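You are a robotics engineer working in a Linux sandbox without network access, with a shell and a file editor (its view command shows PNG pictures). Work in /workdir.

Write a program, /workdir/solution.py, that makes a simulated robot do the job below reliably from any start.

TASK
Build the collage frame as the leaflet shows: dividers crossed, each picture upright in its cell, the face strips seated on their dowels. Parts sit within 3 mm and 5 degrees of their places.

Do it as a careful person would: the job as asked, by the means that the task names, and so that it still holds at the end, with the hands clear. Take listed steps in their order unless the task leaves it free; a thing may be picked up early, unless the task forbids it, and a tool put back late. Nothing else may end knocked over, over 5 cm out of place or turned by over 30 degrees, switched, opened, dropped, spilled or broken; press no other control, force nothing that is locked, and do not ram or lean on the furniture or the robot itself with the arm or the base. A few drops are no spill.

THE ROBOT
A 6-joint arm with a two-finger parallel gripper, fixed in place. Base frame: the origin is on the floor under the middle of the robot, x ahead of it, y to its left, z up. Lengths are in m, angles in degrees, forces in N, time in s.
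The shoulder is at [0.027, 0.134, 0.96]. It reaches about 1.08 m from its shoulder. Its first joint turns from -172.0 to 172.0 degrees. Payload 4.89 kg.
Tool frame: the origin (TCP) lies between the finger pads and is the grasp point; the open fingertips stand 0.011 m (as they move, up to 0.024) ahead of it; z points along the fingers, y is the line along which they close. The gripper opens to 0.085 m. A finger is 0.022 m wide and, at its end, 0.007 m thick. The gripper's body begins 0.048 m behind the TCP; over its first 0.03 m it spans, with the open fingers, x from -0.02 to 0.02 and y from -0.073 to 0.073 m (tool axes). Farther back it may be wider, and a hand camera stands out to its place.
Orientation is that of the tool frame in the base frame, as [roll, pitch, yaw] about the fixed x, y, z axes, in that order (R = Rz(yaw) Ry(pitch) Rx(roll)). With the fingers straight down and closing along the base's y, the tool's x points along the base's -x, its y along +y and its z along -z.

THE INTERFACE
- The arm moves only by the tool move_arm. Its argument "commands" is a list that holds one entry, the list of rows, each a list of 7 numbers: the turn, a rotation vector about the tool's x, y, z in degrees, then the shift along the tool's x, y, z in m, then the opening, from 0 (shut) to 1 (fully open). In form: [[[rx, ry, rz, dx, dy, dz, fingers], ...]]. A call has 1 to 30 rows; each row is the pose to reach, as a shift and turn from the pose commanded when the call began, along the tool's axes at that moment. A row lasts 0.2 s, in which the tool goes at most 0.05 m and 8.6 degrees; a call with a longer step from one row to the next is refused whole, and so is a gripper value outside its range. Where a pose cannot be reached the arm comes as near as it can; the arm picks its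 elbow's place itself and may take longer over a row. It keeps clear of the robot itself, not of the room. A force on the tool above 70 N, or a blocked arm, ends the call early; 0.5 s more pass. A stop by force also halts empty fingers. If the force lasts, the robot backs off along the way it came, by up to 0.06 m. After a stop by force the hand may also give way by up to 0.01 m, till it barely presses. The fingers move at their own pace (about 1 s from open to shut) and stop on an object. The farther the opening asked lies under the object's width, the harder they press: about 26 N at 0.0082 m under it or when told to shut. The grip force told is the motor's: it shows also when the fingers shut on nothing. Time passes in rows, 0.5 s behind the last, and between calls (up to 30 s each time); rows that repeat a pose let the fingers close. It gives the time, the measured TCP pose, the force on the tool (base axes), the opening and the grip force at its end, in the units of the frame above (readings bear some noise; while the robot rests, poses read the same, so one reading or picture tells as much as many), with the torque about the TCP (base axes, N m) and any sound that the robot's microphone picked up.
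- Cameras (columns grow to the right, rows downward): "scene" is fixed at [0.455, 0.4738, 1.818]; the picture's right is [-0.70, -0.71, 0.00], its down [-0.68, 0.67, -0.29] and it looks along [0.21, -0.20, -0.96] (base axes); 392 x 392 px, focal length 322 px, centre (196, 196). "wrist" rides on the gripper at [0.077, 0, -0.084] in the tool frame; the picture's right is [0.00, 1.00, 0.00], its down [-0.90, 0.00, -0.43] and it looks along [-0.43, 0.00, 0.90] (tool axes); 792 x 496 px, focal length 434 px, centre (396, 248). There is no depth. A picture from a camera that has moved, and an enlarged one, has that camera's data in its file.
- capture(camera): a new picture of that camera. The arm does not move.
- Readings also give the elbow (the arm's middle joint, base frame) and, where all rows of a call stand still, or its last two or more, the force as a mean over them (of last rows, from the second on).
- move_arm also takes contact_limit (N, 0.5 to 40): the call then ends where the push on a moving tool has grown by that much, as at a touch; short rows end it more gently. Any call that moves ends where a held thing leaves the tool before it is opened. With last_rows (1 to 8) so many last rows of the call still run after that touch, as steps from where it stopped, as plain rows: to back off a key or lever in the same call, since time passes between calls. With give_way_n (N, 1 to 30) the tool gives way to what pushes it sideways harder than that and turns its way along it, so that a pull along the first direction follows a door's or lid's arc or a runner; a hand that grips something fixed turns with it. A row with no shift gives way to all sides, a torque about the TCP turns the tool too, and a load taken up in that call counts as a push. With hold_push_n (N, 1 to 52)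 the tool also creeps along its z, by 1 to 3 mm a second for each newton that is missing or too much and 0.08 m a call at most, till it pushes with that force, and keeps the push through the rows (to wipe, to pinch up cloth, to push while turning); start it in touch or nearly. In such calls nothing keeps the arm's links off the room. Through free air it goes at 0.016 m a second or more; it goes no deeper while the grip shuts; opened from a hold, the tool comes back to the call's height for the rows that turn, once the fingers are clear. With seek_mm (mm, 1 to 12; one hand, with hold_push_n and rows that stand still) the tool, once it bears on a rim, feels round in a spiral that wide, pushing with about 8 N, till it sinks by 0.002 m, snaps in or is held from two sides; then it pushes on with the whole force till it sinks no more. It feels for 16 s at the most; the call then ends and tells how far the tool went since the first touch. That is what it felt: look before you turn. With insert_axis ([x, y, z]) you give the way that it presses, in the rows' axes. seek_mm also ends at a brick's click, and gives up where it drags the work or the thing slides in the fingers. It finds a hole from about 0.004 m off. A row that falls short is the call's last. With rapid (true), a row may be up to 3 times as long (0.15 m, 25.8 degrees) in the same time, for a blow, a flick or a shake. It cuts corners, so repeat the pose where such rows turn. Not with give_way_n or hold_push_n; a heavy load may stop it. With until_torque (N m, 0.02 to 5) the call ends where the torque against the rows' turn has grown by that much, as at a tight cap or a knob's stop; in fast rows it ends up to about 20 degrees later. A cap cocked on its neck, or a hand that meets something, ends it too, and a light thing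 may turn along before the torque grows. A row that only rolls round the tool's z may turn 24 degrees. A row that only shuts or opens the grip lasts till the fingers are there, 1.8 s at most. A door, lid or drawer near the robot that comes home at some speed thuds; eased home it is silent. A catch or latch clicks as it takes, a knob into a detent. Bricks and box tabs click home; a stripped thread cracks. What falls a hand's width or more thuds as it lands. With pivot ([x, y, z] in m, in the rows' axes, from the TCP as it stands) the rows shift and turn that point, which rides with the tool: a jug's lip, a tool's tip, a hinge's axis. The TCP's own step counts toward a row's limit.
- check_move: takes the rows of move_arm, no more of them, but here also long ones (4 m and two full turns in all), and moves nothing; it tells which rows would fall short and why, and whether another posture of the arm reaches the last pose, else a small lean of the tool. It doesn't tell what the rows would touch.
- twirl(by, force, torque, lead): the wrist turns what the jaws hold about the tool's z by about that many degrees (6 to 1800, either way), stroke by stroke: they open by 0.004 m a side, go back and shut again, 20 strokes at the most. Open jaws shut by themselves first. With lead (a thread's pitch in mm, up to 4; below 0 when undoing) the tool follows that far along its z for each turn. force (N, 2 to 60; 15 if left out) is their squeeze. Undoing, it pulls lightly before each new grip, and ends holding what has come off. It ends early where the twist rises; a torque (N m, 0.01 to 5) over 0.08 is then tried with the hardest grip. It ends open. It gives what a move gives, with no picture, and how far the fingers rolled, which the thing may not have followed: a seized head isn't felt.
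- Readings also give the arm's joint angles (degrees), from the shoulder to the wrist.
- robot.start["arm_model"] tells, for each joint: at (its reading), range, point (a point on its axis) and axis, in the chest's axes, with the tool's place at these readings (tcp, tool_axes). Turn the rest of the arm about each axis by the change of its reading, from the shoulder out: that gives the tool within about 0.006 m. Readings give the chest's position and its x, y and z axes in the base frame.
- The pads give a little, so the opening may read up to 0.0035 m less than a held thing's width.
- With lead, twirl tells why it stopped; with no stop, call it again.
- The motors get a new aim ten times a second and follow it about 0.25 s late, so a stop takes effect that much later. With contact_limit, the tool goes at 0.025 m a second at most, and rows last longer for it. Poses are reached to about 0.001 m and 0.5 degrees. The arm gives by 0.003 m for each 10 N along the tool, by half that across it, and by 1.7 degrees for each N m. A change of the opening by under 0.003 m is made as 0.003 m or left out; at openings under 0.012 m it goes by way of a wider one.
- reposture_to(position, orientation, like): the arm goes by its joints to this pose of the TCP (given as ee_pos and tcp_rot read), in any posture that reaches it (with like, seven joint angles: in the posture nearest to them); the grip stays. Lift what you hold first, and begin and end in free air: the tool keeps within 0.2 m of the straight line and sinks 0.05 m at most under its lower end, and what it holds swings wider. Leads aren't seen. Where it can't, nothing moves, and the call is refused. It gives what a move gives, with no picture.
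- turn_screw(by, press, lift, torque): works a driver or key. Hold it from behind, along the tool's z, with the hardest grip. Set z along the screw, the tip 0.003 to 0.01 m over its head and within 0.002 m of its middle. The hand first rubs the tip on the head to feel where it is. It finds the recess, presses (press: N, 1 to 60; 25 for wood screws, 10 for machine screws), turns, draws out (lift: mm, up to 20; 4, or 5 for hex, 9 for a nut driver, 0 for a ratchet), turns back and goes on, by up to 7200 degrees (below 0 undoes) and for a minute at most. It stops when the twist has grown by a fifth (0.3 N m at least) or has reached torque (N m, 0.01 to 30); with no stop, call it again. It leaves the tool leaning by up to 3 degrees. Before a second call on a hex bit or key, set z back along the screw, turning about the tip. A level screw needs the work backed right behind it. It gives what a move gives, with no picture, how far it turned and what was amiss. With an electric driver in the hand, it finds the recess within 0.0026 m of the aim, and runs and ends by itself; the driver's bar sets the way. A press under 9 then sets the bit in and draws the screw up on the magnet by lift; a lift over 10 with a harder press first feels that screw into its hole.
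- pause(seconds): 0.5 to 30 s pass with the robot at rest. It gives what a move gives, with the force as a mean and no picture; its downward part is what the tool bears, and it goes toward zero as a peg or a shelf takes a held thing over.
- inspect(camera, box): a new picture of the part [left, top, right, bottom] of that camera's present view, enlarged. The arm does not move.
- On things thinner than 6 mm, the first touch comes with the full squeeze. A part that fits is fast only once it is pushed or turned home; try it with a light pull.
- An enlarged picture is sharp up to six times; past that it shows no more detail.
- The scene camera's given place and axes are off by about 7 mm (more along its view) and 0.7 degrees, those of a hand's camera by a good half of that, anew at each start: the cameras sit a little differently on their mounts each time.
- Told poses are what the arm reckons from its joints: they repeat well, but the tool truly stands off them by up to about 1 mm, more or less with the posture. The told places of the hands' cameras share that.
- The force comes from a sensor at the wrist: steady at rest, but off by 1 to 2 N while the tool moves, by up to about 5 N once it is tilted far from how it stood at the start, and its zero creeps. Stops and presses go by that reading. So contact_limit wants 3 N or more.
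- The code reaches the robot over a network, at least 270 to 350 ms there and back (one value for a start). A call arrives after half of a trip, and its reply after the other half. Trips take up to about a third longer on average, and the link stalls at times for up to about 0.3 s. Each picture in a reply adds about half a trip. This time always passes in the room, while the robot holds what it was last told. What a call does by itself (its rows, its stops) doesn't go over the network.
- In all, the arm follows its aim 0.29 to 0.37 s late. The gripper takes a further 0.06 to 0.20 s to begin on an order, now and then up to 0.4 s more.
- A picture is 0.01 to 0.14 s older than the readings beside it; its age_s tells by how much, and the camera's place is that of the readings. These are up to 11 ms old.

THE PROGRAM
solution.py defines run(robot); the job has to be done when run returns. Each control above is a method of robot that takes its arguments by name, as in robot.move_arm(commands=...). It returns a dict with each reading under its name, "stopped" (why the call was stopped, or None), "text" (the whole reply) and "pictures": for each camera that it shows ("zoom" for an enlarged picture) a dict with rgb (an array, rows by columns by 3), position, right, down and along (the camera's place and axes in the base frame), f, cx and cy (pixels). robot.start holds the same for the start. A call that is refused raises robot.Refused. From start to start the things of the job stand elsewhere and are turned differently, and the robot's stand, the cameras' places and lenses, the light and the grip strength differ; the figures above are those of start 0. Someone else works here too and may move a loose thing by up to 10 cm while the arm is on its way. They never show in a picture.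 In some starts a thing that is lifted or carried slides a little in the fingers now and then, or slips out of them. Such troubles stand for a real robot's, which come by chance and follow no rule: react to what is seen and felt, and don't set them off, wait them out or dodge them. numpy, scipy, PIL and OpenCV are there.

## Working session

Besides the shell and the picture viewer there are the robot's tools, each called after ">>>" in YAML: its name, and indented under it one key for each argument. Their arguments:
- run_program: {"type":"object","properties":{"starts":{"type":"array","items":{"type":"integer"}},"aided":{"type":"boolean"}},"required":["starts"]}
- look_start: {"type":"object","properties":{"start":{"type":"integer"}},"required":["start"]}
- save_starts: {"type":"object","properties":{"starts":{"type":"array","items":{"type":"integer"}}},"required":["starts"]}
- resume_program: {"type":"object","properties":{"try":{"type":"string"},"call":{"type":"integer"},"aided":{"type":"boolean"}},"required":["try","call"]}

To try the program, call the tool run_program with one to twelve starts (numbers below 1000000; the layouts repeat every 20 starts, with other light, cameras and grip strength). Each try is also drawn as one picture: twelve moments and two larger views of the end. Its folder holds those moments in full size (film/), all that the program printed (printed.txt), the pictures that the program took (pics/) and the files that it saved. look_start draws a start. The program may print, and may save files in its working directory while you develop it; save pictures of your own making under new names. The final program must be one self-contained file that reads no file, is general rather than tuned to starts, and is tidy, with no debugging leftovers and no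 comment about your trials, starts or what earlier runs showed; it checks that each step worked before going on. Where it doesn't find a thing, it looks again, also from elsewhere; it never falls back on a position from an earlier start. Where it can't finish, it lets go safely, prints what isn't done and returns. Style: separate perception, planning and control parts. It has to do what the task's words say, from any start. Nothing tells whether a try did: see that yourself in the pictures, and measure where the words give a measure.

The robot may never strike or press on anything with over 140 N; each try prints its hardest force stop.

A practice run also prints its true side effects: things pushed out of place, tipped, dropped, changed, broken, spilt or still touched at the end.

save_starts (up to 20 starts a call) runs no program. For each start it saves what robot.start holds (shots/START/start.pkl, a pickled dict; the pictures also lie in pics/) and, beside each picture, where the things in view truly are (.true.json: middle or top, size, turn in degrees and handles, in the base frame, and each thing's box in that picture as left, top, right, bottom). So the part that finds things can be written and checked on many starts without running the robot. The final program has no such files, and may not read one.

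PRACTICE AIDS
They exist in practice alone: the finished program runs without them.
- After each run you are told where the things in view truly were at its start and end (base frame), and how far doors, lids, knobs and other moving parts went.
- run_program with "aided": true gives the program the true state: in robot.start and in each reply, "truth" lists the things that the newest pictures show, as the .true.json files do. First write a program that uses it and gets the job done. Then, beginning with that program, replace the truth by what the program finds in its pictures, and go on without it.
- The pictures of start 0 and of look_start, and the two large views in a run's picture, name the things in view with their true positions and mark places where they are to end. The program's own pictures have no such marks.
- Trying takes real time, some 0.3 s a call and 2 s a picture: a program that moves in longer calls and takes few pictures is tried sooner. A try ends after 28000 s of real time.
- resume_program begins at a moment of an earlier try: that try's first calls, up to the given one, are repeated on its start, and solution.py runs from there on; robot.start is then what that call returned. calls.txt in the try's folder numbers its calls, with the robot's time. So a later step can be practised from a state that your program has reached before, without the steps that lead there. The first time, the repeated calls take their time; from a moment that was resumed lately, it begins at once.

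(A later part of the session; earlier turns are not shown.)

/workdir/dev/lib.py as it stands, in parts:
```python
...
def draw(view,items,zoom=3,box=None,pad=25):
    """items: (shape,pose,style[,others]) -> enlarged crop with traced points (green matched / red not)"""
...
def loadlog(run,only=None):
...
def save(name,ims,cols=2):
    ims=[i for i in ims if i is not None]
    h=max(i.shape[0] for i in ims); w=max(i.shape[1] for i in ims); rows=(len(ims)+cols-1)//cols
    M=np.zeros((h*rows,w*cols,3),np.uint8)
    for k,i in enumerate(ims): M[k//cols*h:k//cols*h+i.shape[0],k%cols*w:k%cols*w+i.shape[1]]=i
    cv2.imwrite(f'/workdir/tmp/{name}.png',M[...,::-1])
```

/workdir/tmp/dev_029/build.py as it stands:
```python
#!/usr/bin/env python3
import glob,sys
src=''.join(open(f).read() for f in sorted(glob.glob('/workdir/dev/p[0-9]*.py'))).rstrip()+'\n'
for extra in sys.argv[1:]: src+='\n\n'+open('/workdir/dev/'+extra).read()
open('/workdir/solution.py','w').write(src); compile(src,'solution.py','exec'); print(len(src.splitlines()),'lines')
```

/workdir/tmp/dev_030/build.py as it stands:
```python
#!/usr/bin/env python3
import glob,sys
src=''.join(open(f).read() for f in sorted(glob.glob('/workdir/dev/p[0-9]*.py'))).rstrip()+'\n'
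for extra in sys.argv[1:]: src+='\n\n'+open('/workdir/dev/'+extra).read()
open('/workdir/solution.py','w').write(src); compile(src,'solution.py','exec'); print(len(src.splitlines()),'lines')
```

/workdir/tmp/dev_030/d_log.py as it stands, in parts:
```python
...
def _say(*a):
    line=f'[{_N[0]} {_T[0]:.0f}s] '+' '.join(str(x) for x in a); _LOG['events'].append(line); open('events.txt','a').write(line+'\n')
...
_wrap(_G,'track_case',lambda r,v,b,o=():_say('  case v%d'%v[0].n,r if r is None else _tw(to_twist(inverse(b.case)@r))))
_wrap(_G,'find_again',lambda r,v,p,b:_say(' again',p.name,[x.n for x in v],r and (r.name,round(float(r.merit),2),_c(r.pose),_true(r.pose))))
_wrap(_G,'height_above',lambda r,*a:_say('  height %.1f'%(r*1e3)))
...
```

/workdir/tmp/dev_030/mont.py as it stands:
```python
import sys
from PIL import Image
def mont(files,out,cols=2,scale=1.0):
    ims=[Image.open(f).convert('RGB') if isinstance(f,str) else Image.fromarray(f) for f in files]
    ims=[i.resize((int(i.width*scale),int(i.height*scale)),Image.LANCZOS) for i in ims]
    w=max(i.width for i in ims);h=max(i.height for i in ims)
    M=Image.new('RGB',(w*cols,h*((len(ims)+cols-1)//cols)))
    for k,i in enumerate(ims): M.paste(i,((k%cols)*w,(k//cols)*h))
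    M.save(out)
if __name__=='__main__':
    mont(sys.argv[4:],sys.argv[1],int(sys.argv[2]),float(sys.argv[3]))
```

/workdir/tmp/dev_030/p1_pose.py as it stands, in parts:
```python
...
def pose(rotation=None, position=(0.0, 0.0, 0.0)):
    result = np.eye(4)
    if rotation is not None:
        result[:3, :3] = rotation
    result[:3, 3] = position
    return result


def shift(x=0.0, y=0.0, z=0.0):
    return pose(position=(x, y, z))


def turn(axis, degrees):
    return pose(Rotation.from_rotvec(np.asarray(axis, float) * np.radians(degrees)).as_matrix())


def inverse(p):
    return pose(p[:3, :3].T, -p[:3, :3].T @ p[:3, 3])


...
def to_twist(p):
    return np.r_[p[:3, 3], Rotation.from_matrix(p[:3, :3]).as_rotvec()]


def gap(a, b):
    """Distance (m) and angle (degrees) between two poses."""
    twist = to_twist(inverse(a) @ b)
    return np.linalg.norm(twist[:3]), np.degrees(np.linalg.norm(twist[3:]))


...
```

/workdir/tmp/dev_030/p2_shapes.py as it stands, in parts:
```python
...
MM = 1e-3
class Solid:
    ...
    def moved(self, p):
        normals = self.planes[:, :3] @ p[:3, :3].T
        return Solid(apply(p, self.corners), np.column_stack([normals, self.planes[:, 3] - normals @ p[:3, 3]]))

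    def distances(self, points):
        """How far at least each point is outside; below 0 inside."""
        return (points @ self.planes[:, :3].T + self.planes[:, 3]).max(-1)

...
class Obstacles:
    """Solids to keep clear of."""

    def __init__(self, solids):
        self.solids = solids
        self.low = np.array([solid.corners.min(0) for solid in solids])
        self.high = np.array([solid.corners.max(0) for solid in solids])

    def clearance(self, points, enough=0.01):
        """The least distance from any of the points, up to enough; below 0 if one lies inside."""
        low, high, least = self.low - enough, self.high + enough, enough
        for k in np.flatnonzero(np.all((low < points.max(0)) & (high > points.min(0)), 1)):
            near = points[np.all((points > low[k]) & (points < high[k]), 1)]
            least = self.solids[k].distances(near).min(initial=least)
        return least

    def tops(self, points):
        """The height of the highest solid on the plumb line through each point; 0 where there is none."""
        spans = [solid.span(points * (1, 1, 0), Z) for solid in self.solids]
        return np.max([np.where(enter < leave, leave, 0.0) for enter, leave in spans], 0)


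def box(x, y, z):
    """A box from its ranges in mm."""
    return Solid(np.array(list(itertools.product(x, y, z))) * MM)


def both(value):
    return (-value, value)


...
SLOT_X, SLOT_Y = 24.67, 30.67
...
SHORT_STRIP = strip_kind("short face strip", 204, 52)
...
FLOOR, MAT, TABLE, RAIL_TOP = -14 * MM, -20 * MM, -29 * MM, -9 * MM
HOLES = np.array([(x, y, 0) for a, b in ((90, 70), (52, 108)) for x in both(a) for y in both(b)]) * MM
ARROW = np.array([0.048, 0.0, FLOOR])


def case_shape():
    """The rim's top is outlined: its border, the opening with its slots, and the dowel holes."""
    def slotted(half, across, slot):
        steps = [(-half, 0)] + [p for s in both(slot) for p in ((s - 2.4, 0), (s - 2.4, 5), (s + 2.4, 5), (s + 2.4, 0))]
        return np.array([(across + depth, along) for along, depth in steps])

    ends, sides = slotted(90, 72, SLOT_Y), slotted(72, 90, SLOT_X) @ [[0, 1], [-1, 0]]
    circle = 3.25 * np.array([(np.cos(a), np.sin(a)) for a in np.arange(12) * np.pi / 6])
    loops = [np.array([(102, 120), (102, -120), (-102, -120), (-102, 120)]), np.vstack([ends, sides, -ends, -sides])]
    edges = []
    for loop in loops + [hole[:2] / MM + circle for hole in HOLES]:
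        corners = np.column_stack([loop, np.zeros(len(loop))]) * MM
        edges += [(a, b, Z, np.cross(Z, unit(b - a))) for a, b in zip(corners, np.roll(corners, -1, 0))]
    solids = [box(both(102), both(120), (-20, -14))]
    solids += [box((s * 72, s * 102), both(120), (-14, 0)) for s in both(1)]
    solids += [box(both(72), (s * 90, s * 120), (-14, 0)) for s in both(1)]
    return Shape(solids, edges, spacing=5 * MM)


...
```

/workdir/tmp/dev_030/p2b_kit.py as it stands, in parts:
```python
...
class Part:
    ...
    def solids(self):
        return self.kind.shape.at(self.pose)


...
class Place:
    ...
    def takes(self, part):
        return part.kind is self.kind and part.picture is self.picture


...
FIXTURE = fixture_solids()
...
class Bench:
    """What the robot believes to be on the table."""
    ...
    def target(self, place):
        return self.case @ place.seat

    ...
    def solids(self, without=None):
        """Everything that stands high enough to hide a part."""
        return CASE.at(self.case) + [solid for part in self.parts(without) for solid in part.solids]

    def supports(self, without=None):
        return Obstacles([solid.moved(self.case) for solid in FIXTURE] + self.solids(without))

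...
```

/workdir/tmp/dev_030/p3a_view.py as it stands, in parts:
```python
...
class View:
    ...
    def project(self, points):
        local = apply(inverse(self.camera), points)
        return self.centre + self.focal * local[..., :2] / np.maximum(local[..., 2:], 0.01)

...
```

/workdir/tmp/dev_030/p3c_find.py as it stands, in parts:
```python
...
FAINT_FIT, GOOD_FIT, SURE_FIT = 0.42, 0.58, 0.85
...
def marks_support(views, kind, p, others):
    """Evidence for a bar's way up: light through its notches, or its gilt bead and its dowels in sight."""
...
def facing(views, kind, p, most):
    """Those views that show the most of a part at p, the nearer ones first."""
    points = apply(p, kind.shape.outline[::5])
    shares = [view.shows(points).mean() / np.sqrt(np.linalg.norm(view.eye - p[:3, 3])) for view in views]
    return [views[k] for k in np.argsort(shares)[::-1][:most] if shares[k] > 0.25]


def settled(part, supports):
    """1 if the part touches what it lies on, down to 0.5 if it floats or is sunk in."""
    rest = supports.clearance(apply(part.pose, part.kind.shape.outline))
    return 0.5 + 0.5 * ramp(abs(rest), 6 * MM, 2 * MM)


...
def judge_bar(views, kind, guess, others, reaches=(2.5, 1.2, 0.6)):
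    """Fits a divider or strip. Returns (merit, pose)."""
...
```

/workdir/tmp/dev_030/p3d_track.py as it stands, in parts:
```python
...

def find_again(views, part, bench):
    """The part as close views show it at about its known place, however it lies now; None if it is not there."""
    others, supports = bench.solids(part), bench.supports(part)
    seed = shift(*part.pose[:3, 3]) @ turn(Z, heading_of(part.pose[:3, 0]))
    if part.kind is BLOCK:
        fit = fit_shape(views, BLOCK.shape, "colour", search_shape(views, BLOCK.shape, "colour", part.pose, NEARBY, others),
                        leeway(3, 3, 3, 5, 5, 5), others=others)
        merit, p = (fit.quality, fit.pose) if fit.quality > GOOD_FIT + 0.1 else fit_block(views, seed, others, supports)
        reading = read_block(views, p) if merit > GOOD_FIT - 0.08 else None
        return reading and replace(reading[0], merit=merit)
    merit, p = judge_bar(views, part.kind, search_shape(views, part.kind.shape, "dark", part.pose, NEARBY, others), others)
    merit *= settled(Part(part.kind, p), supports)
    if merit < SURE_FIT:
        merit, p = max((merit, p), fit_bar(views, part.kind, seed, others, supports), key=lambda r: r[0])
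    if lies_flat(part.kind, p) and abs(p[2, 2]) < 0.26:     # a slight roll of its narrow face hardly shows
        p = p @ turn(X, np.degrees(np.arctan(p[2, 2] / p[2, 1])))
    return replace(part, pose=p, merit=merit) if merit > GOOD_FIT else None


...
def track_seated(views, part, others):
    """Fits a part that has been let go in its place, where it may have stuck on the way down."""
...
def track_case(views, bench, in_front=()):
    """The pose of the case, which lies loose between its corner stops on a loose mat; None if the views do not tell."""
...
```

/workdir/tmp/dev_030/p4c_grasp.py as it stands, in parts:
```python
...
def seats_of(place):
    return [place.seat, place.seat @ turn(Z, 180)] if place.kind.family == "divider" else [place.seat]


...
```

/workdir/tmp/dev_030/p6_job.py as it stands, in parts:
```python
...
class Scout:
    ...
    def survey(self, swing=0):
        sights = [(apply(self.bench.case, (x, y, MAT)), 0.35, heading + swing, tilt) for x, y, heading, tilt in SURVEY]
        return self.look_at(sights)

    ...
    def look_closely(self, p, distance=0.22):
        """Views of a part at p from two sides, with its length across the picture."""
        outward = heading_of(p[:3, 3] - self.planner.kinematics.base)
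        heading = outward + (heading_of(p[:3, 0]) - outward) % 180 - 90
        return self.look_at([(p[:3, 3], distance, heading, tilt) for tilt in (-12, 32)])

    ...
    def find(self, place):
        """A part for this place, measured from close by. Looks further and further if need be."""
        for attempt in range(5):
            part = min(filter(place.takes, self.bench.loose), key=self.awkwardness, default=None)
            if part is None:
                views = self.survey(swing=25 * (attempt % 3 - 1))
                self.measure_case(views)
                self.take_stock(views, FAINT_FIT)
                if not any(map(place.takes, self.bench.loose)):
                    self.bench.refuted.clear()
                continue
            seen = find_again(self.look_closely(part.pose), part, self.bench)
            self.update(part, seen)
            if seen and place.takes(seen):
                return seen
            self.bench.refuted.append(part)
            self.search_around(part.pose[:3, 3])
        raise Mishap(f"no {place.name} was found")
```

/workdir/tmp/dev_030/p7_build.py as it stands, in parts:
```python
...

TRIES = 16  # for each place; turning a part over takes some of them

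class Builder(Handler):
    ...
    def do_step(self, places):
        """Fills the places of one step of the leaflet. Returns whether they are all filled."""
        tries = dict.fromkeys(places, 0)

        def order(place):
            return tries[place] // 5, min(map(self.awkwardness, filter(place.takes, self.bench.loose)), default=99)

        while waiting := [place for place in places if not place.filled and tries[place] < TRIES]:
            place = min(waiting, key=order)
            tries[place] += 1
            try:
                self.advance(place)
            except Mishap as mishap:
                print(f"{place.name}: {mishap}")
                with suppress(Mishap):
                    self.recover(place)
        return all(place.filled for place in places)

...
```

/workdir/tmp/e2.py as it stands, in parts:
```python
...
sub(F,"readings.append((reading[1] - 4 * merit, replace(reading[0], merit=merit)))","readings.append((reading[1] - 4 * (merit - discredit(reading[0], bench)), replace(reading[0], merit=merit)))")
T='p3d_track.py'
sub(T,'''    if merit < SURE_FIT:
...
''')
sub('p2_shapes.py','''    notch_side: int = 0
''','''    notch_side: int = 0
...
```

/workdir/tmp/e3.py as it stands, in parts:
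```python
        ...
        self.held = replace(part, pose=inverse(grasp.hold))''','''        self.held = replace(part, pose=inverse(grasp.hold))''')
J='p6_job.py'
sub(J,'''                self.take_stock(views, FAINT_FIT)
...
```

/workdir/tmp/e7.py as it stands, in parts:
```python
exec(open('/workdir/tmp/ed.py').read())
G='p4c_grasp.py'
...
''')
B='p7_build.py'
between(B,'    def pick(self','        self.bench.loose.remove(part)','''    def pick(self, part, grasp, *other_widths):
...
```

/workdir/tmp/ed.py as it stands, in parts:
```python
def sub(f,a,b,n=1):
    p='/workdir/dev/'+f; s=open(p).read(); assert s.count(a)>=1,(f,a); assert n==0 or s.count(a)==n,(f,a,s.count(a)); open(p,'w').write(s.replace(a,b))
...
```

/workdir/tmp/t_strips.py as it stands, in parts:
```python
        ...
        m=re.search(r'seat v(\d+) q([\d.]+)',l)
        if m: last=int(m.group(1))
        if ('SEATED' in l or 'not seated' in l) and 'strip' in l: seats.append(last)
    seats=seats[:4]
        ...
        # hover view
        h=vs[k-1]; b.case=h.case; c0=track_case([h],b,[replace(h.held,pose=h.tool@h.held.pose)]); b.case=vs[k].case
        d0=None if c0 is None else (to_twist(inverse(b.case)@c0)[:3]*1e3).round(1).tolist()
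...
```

```bash
cd /workdir; python3 - <<'E'
s=open('tmp/t_strips.py').read()
s=s.replace("if m: last=int(m.group(1))","if m and last is None: last=int(m.group(1))\n        if 'SEATED' in l and 'strip' not in l: last=None").replace("seats.append(last)","seats.append(last); last=None")
s=s.replace("c0=track_case([h],b,[replace(h.held,pose=h.tool@h.held.pose)])","c0=h.held and track_case([h],b,[replace(h.held,pose=h.tool@h.held.pose)])")
open('tmp/t_strips.py','w').write(s)
E
python3 tmp/t_strips.py 031_start72 029_start48 029_start49 030_start56 030_start57 030_start60 031_start62 029_start47 031_start65 030_start54 2>&1 | sed 's/, /,/g'
```

```text
031_start72 hov[0.0,0.0,-0.0] old q0.64 m0.81 h0.8 | [-0.1,0.5,0.3] q0.63 h0.4 ;; hov[0.0,0.0,0.0] old q0.68 m0.87 h1.4 | None q0.68 h1.4
029_start48 hov[0.2,0.0,-0.2] old q0.70 m0.88 h1.3 | [0.1,0.9,0.9] q0.70 h0.5 ;; hov[-0.2,-0.0,0.2] old q0.69 m0.88 h1.9 | None q0.69 h1.9
029_start49 hov[0.0,0.0,0.0] old q0.61 m0.79 h-0.4 | [-0.1,0.0,-0.2] q0.61 h-0.2 ;; hov[0.8,0.1,0.1] old q0.59 m0.76 h0.7 | None q0.59 h0.7
030_start56 hov[-0.0,-0.0,0.0] old q0.59 m0.75 h-0.9 | [-0.0,-0.0,-0.3] q0.59 h-0.7 ;; hov[-0.0,0.0,-0.0] old q0.63 m0.81 h1.0 | None q0.63 h1.0
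030_start57 hov[0.0,-0.0,0.0] old q0.56 m0.74 h0.5 | None q0.56 h0.5 ;; hov[0.0,0.0,0.0] old q0.56 m0.74 h0.8 | None q0.56 h0.8
030_start60 hov[0.0,-0.0,-0.0] old q0.66 m0.84 h0.6 | [-0.1,0.4,0.2] q0.66 h0.3 ;; hov[0.0,0.0,0.0] old q0.56 m0.74 h1.0 | None q0.56 h1.0
031_start62 hov[0.0,-0.0,-0.0] old q0.66 m0.85 h0.8 | None q0.66 h0.8 ;; hov[0.0,0.0,0.0] old q0.49 m0.72 h0.9 | None q0.49 h0.9
029_start47 hov[-0.0,-0.0,0.0] old q0.52 m0.70 h0.0 | [-0.1,-0.2,-0.3] q0.53 h0.2 ;; hov[0.1,0.3,0.4] old q0.51 m0.69 h0.3 | None q0.51 h0.3
031_start65 hov[-0.0,-0.0,-0.0] old q0.63 m0.82 h0.2 | [0.1,-0.0,-0.2] q0.63 h0.4 ;; hov[0.0,0.0,0.0] old q0.53 m0.68 h-0.5 | None q0.53 h-0.5
030_start54 hov[0.0,0.0,-0.0] old q0.62 m0.78 h0.2 | [0.1,0.6,0.0] q0.62 h0.2 ;; hov[-0.0,-0.0,-0.0] old q0.52 m0.76 h0.3 | None q0.52 h0.3
```

```bash
cd /workdir; cat dev/p2b_kit.py | sed -n 40,140p; cat > tmp/t72b.py <<'E'
exec(open('/workdir/dev/lib.py').read())
L,op,vs=loadlog('031_start72',range(215,245))
for k in (218,220):
    b=Bench(vs[k].case)
    pl=[p for p in b.places if p.kind is SHORT_STRIP and p.seat[1,3]>0][0]
    for p in b.places: p.filled = p is not pl
    part=Part(pl.kind,b.target(pl)); b.loose.append(part)
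    for views in (vs[218:220],facing(vs[220:224],part.kind,part.pose,4)):
        r=find_again(views,part,b); print(k,r and (r.merit,to_twist(inverse(part.pose)@r.pose)*[1e3,1e3,1e3,57,57,57]), settled(part,b.supports(part)))
E
python3 tmp/t72b.py
```

```text
    step: int
    kind: Kind
    seat: np.ndarray
    picture: Picture = None
    filled: bool = False
    doubts: int = 0     # how often a part in it was seen not to be seated

    @property
    def name(self):
        return Part(self.kind, self.seat, self.picture).name

    def takes(self, part):
        return part.kind is self.kind and part.picture is self.picture


def leaflet_places():
    """All places, in the order of the leaflet's steps."""
    places = [Place(2, LONG_DIVIDER, shift(x * MM, 0, FLOOR + 7 * MM) @ turn(Z, -90)) for x in (SLOT_X, -SLOT_X)]
    places += [Place(3, SHORT_DIVIDER, shift(0, y * MM, FLOOR + 7 * MM)) for y in both(SLOT_Y)]
    pitch_x, pitch_y = (SLOT_X + 2 + 72) / 2 * MM, (SLOT_Y + 2 + 90) / 2 * MM
    for r, row in enumerate(LEAFLET):
        places += [Place(4 + r, BLOCK, shift((1 - r) * pitch_x, (1 - c) * pitch_y, FLOOR + 9 * MM) @ turn(Z, -90), picture)
                   for c, picture in enumerate(row)]
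    for kind, reach, heading in ((LONG_STRIP, 87, 90), (LONG_STRIP, 87, -90), (SHORT_STRIP, 105, 0), (SHORT_STRIP, 105, 180)):
        places.append(Place(7, kind, turn(Z, heading) @ shift(0, -reach * MM, 9 * MM)))
    return places


RAIL_X, RAIL_Y = 35, (160, 420)
TABLE_FRONT = -239 * MM


def fixture_solids():
    """The table, the mat with its rails, holders and corner stops, and what lies beside it, in the case's axes."""
    solids = [box((-200, 130), both(430), (-40, -20)), box((-135, 130), (490, 680), (-40, -17)),
              box((-198, -168), (495, 665), (-40, -5)), box((TABLE_FRONT / MM, 600), (-900, 1200), (-200, -29))]
    solids += [box((x - 6, x + 6), RAIL_Y, (-20, -9)) for x in both(RAIL_X)]
    holders = [(x, y) for x in (-140, -180) for y in both(62)] + [(x, y) for x in (-150, -185) for y in (218, 342)]
    solids += [box((x + s * 3, x + s * 10), (y - 6, y + 6), (-20, -14)) for x, y in holders for s in both(1)]
    for a, b in itertools.product(both(1), both(1)):
        solids += [box((a * 103, a * 110), (b * 95, b * 128), (-20, -14)),
                   box((a * 78, a * 110), (b * 121, b * 128), (-20, -14))]
    return solids


FIXTURE = fixture_solids()
BENCH_X, BENCH_Y = (-0.26, 0.30), (-0.60, 0.66)
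LEAFLET_WIDTH = 420


def leaning_card(foot, y):
    return Solid(np.array([(x, side, z) for side in y for x, z in ((foot, -29), (foot + 127, 245), (600, 245), (600, -29))]) * MM)


# The room that the leaflet, and the card beside it, may take up behind the mat.
LEAFLET_ROOM, CARD_ROOM = leaning_card(140, (-300, 320)), leaning_card(170, (520, 1000))


@dataclass
class Bench:
    """What the robot believes to be on the table."""

    case: np.ndarray
    places: list = field(default_factory=leaflet_places)
    loose: list = field(default_factory=list)
    refuted: list = field(default_factory=list)     # parts that were not there on a closer look
    leaflet: Solid = None                           # once it has been found

    def target(self, place):
        return self.case @ place.seat

    def built(self):
        return [Part(place.kind, self.target(place), place.picture) for place in self.places if place.filled]

    def parts(self, without=None):
        return [part for part in self.loose if part is not without] + self.built()

    def solids(self, without=None):
        """Everything that stands high enough to hide a part."""
        return CASE.at(self.case) + [solid for part in self.parts(without) for solid in part.solids]

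    def supports(self, without=None):
        return Obstacles([solid.moved(self.case) for solid in FIXTURE] + self.solids(without))

    def obstacles(self, without=None):
        cards = [self.leaflet or LEAFLET_ROOM.moved(self.case), CARD_ROOM.moved(self.case)]
        return Obstacles(cards + self.supports(without).solids)

    def missing(self):
        """The open places for which no loose part is known."""
        spare, places = list(self.loose), []
        for place in self.places:
            part = next((part for part in spare if place.takes(part)), None)
            if part and not place.filled:
                spare.remove(part)
            elif not place.filled:
                places.append(place)
        return places


218 None 0.6249999999999856
218 (np.float64(0.606402579382688), array([   0.1909,    1.2319,    1.1358,   -0.1235, -178.6114,   -8.7045])) 0.6249999999999856
220 None 0.6249999999999994
220 None 0.6249999999999994
```

```bash
cd /workdir; python3 - <<'E'
exec(open('/workdir/tmp/ed.py').read())
sub('p2_shapes.py','''    """Solids to keep clear of."""

    def __init__(self, solids):
        self.solids = solids
''','''    """Solids to keep clear of, and hollows that are cut out of them."""

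    def __init__(self, solids, hollows=()):
        self.solids, self.hollows = solids, hollows
''')
sub('p2_shapes.py','''        low, high, least = self.low - enough, self.high + enough, enough
''','''        low, high, least = self.low - enough, self.high + enough, enough
        for hollow in self.hollows:
            points = points[hollow.distances(points) > 0]
''')
sub('p2_shapes.py','''ARROW = np.array([0.048, 0.0, FLOOR])
''','''SLOTS = np.array([(x, y, 0) for a, b in ((SLOT_X, 93), (75, SLOT_Y)) for x in both(a) for y in both(b)]) * MM
HOLLOWS = [box(both(6), both(6), (-16, -1)).moved(shift(*middle)) for middle in (*HOLES, *SLOTS)]
ARROW = np.array([0.048, 0.0, FLOOR])
''')
sub('p2b_kit.py','''        return Obstacles([solid.moved(self.case) for solid in FIXTURE] + self.solids(without))
''','''        fixture, hollows = ([solid.moved(self.case) for solid in solids] for solids in (FIXTURE, HOLLOWS))
        return Obstacles(fixture + self.solids(without), hollows)
''')
sub('p6_job.py','''        for attempt in range(5):
            part = min(filter(place.takes, self.bench.loose), key=self.awkwardness, default=None)
            if part is None:
''','''        for attempt in range(6):
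            in_place = Part(place.kind, self.bench.target(place), place.picture) if attempt % 3 == 1 else None
            part = min(filter(place.takes, self.bench.loose), key=self.awkwardness, default=in_place)
            if part is None:
''')
sub('p6_job.py','''                views = self.survey(swing=25 * (attempt % 3 - 1))
''','''                views = self.survey(swing=25 * (attempt // 2 - 1))
''')
sub('p6_job.py','''Looks further and further if need be."""''','''If none is known, it looks all over and in the place itself."""''')
E
python3 tmp/t72b.py
cat > tmp/t_home.py <<'E'
exec(open('/workdir/dev/lib.py').read())
import re
for run in sys.argv[1:]:
    ls=open(f'/workdir/runs/{run}/events.txt').read().split('\n')
    seats=[]; last=None
    for l in ls:
        m=re.search(r'seat v(\d+) q([\d.]+)',l)
        if m: last=int(m.group(1))
        if 'SEATED' in l: seats.append((last,l.split('SEATED ')[1]))
    L,op,vs=loadlog(run,{k+d for k,_ in seats for d in (0,1)})
    b=Bench(vs[seats[0][0]].case); out=[]; false=[]
    for k,name in seats:
        b.case=vs[k].case; views=vs[k:k+2]
        pl=min((p for p in b.places if not p.filled and p.name==name),key=lambda p:sum(np.linalg.norm(v.project(b.target(p)[None,:3,3])[0]-v.centre-(0,-70)) for v in views))
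        r=find_again(views,Part(pl.kind,b.target(pl),pl.picture),b)
        ok=r and pl.takes(r) and any(np.less(gap(r.pose, b.case @ seat), (4 * MM, 10)).all() for seat in seats_of(pl))
        out.append('%.2f%s'%(r.merit,'' if ok else '!'+name) if r else 'None:'+name)
        pl.filled=True
        for e in [p for p in b.places if not p.filled and p.step<=pl.step+1 and p.kind.family==pl.kind.family][:2]:
            r=find_again(views,Part(e.kind,b.target(e),e.picture),b)
            if r: false.append((e.name,round(r.merit,2),k))
    print(run,' '.join(out),'FALSE',false)
E
(python3 tmp/t_home.py 031_start62 031_start65 029_start47 > tmp/o1 &  python3 tmp/t_home.py 030_start57 030_start54 031_start78 > tmp/o2; wait); cat tmp/o1 tmp/o2
```

```text
218 (np.float64(0.8732030161769292), array([-0.0184,  0.2849,  0.9629, -2.7153, -0.0999,  0.1957])) 1.0
218 (np.float64(0.845475026446799), array([ 0.3674,  0.9656,  3.1912,  4.0597,  0.4396, -0.0469])) 1.0
220 (np.float64(0.8502940282494), array([-0.3024,  2.2736,  1.0973, -2.7798, -0.1015,  0.0724])) 1.0
220 None 1.0
031_start62 0.63 0.73 0.78 0.75 0.91 0.78 0.74 0.85 0.94 0.88 0.92 0.92 0.88 0.95 0.93 0.85 0.71 FALSE []
031_start65 0.59 0.74!long divider 0.61 0.61 0.82 0.98 0.80 0.96 0.83 0.91 0.82 0.97 0.90 1.02 0.84 0.87 0.68 FALSE []
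029_start47 0.60 0.70 0.61 0.59 0.65 0.76 0.65 0.55 0.90 0.84 0.74 0.66 0.86 0.99 0.90 0.70 0.69 FALSE []
030_start57 None:long divider 0.62 0.61 0.67 0.84 0.73 0.85 0.83 0.87 0.90 0.79 0.97 0.90 0.98 0.96 0.75 0.74 FALSE []
030_start54 0.62 0.76!long divider 0.61 0.68 0.79 0.90 0.76 0.82 0.94 0.85 0.73 0.95 0.88 1.06 0.93 0.79 0.76 FALSE []
031_start78 0.81 0.78!long divider 0.60 0.70 0.82 0.95 0.82 0.90 0.86 0.88 0.94 0.95 0.93 1.07 0.89 0.93 0.73 FALSE []
```

```bash
cd /workdir; cat > tmp/t_div.py <<'E'
exec(open('/workdir/dev/lib.py').read())
import re
ims=[]
for run in ['031_start65','030_start57']:
    ks=[int(m) for m in re.findall(r'seat v(\d+)',open(f'/workdir/runs/{run}/events.txt').read())][:2]
    L,op,vs=loadlog(run,{k+d for k in ks for d in (0,1)})
    b=Bench(vs[ks[0]].case)
    for k in ks:
        b.case=vs[k].case; views=vs[k:k+2]
        pl=min((p for p in b.places[:2] if not p.filled),key=lambda p:sum(np.linalg.norm(v.project(b.target(p)[None,:3,3])[0]-v.centre-(0,-70)) for v in views))
        t=b.target(pl); r=find_again(views,Part(pl.kind,t),b)
        f=track_seated(views,Part(pl.kind,t),b.solids())
        print(run,k,r and (to_twist(inverse(t)@r.pose)*[1e3,1e3,1e3,57,57,57]).round(1),f.quality,len(f.hits),[marks_support(views,pl.kind,q,b.solids()) for q in (f.pose,f.pose@turn(X,180))],settled(Part(pl.kind,f.pose),b.supports()),judge_bar(views,pl.kind,t,b.solids())[0])
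        if run.endswith('65'): ims+=[draw(v,[(pl.kind.shape,f.pose,'dark',b.solids())],zoom=2,pad=20) for v in views]
        pl.filled=True
save('a',ims,1)
E
python3 tmp/t_div.py
```

```text
031_start65 27 [-0.4 -0.  -0.7  1.  -0.1 -0.1] 0.5847137099161908 274 [np.float32(-0.6220125), np.float32(-6.0)] 1.0 0.5898234074935305
031_start65 35 [  -2.4    6.3   -9.8 -113.3   -0.    -0.1] 0.5532204301975687 281 [np.float32(3.4465928), np.float32(-6.0)] 1.0 0.5453111831343503
030_start57 27 None 0.5909692748492977 282 [np.float32(-0.21136594), np.float32(-6.0)] 1.0 0.5489485707998291
030_start57 34 [-0.5 -0.1 -0.9  2.2  0.2  0.1] 0.5684721406843057 282 [np.float32(4.826952), np.float32(-6.0)] 1.0 0.6133176892630119
```

View /workdir/tmp/a.png

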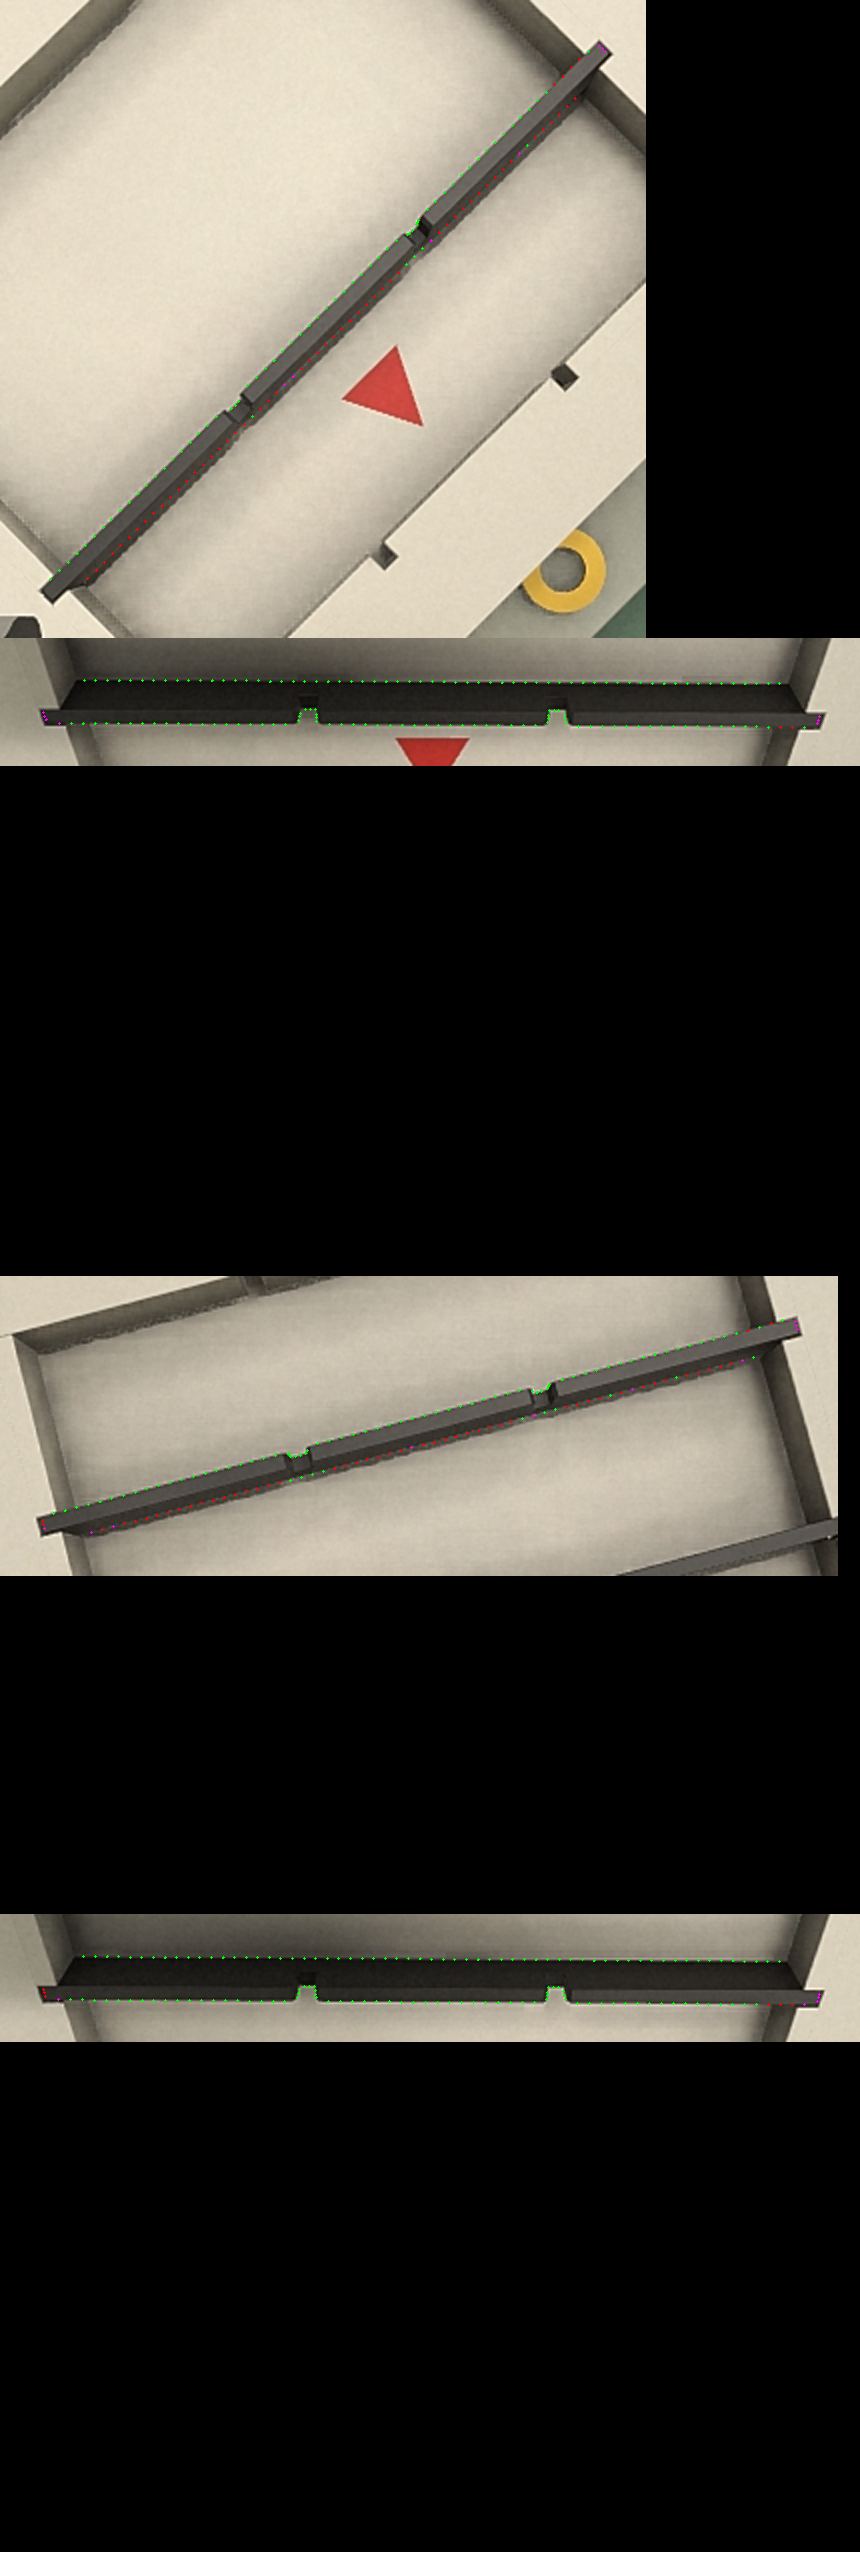

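```bash
cd /workdir; python3 - <<'E'
exec(open('/workdir/tmp/ed.py').read())
sub('p2_shapes.py','''    solids = [box(both(102), both(120), (-20, -14))]
    solids += [box((s * 72, s * 102), both(120), (-14, 0)) for s in both(1)]
    solids += [box(both(72), (s * 90, s * 120), (-14, 0)) for s in both(1)]
''','''    solids = [box(both(102), both(120), (-30, -14))]     # taken together with the mat below it
    solids += [box((s * 72, s * 102), both(120), (-30, 0)) for s in both(1)]
    solids += [box(both(72), (s * 90, s * 120), (-30, 0)) for s in both(1)]
''')
sub('p3d_track.py','''def find_again(views, part, bench):''','''def find_again(views, part, bench, least=GOOD_FIT):''')
sub('p3d_track.py','''if merit > GOOD_FIT - 0.08 else None''','''if merit > least - 0.08 else None''')
sub('p3d_track.py','''merit=merit) if merit > GOOD_FIT else None''','''merit=merit) if merit > least else None''')
sub('p6_job.py','''            seen = find_again(self.look_closely(part.pose), part, self.bench)
''','''            seen = find_again(self.look_closely(part.pose), part, self.bench, FAINT_FIT if part is in_place else GOOD_FIT)
''')
s=open('dev/d_log.py').read().replace("lambda r,v,p,b:_say(' again'","lambda r,v,p,b,*a:_say(' again'"); open('dev/d_log.py','w').write(s)
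E
sed -i 's/picture),b)/picture),b,FAINT_FIT)/' tmp/t_home.py
(python3 tmp/t_home.py 031_start62 031_start65 029_start47 > tmp/o1 &  python3 tmp/t_home.py 030_start57 030_start54 031_start78 > tmp/o2; wait); cat tmp/o1 tmp/o2
```

```text
031_start62 0.63 0.73 0.78 0.75 0.91 0.78 0.74 0.85 0.94 0.88 0.92 0.92 0.88 0.95 0.93 0.85 0.71 FALSE []
031_start65 0.59 0.55 0.61 0.61 0.82 0.98 0.80 0.96 0.83 0.91 0.82 0.97 0.90 1.02 0.84 0.87 0.68 FALSE []
029_start47 0.60 0.70 0.61 0.59 0.65 0.76 0.65 0.51 0.90 0.84 0.74 0.66 0.86 0.99 0.90 0.70 0.69 FALSE []
030_start57 0.55 0.62 0.61 0.67 0.84 0.73 0.85 0.83 0.87 0.90 0.79 0.97 0.90 0.98 0.96 0.75 0.74 FALSE []
030_start54 0.62 0.59 0.61 0.68 0.79 0.90 0.76 0.82 0.94 0.85 0.73 0.95 0.88 1.06 0.93 0.79 0.76 FALSE []
031_start78 0.81 0.72 0.60 0.70 0.82 0.95 0.82 0.90 0.86 0.88 0.94 0.95 0.93 1.07 0.89 0.93 0.73 FALSE []
```

```bash
cd /workdir; grep -n "CASE\." dev/p*.py | cut -c1-170; python3 - <<'E'
exec(open('/workdir/tmp/ed.py').read())
sub('p7_build.py','''            tries[place] += 1
''','''            tries[place] += 1 if any(map(place.takes, self.bench.loose)) else 3
''')
sub('p7_build.py','''TRIES = 16  # for each place; turning a part over takes some of them''','''TRIES = 18  # for each place; turning a part over takes some of them, and a search of the whole bench three''')
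E
python3 dev/build.py d_log.py
```

```text
dev/p2b_kit.py:120:        return CASE.at(self.case) + [solid for part in self.parts(without) for solid in part.solids]
2181 lines
```

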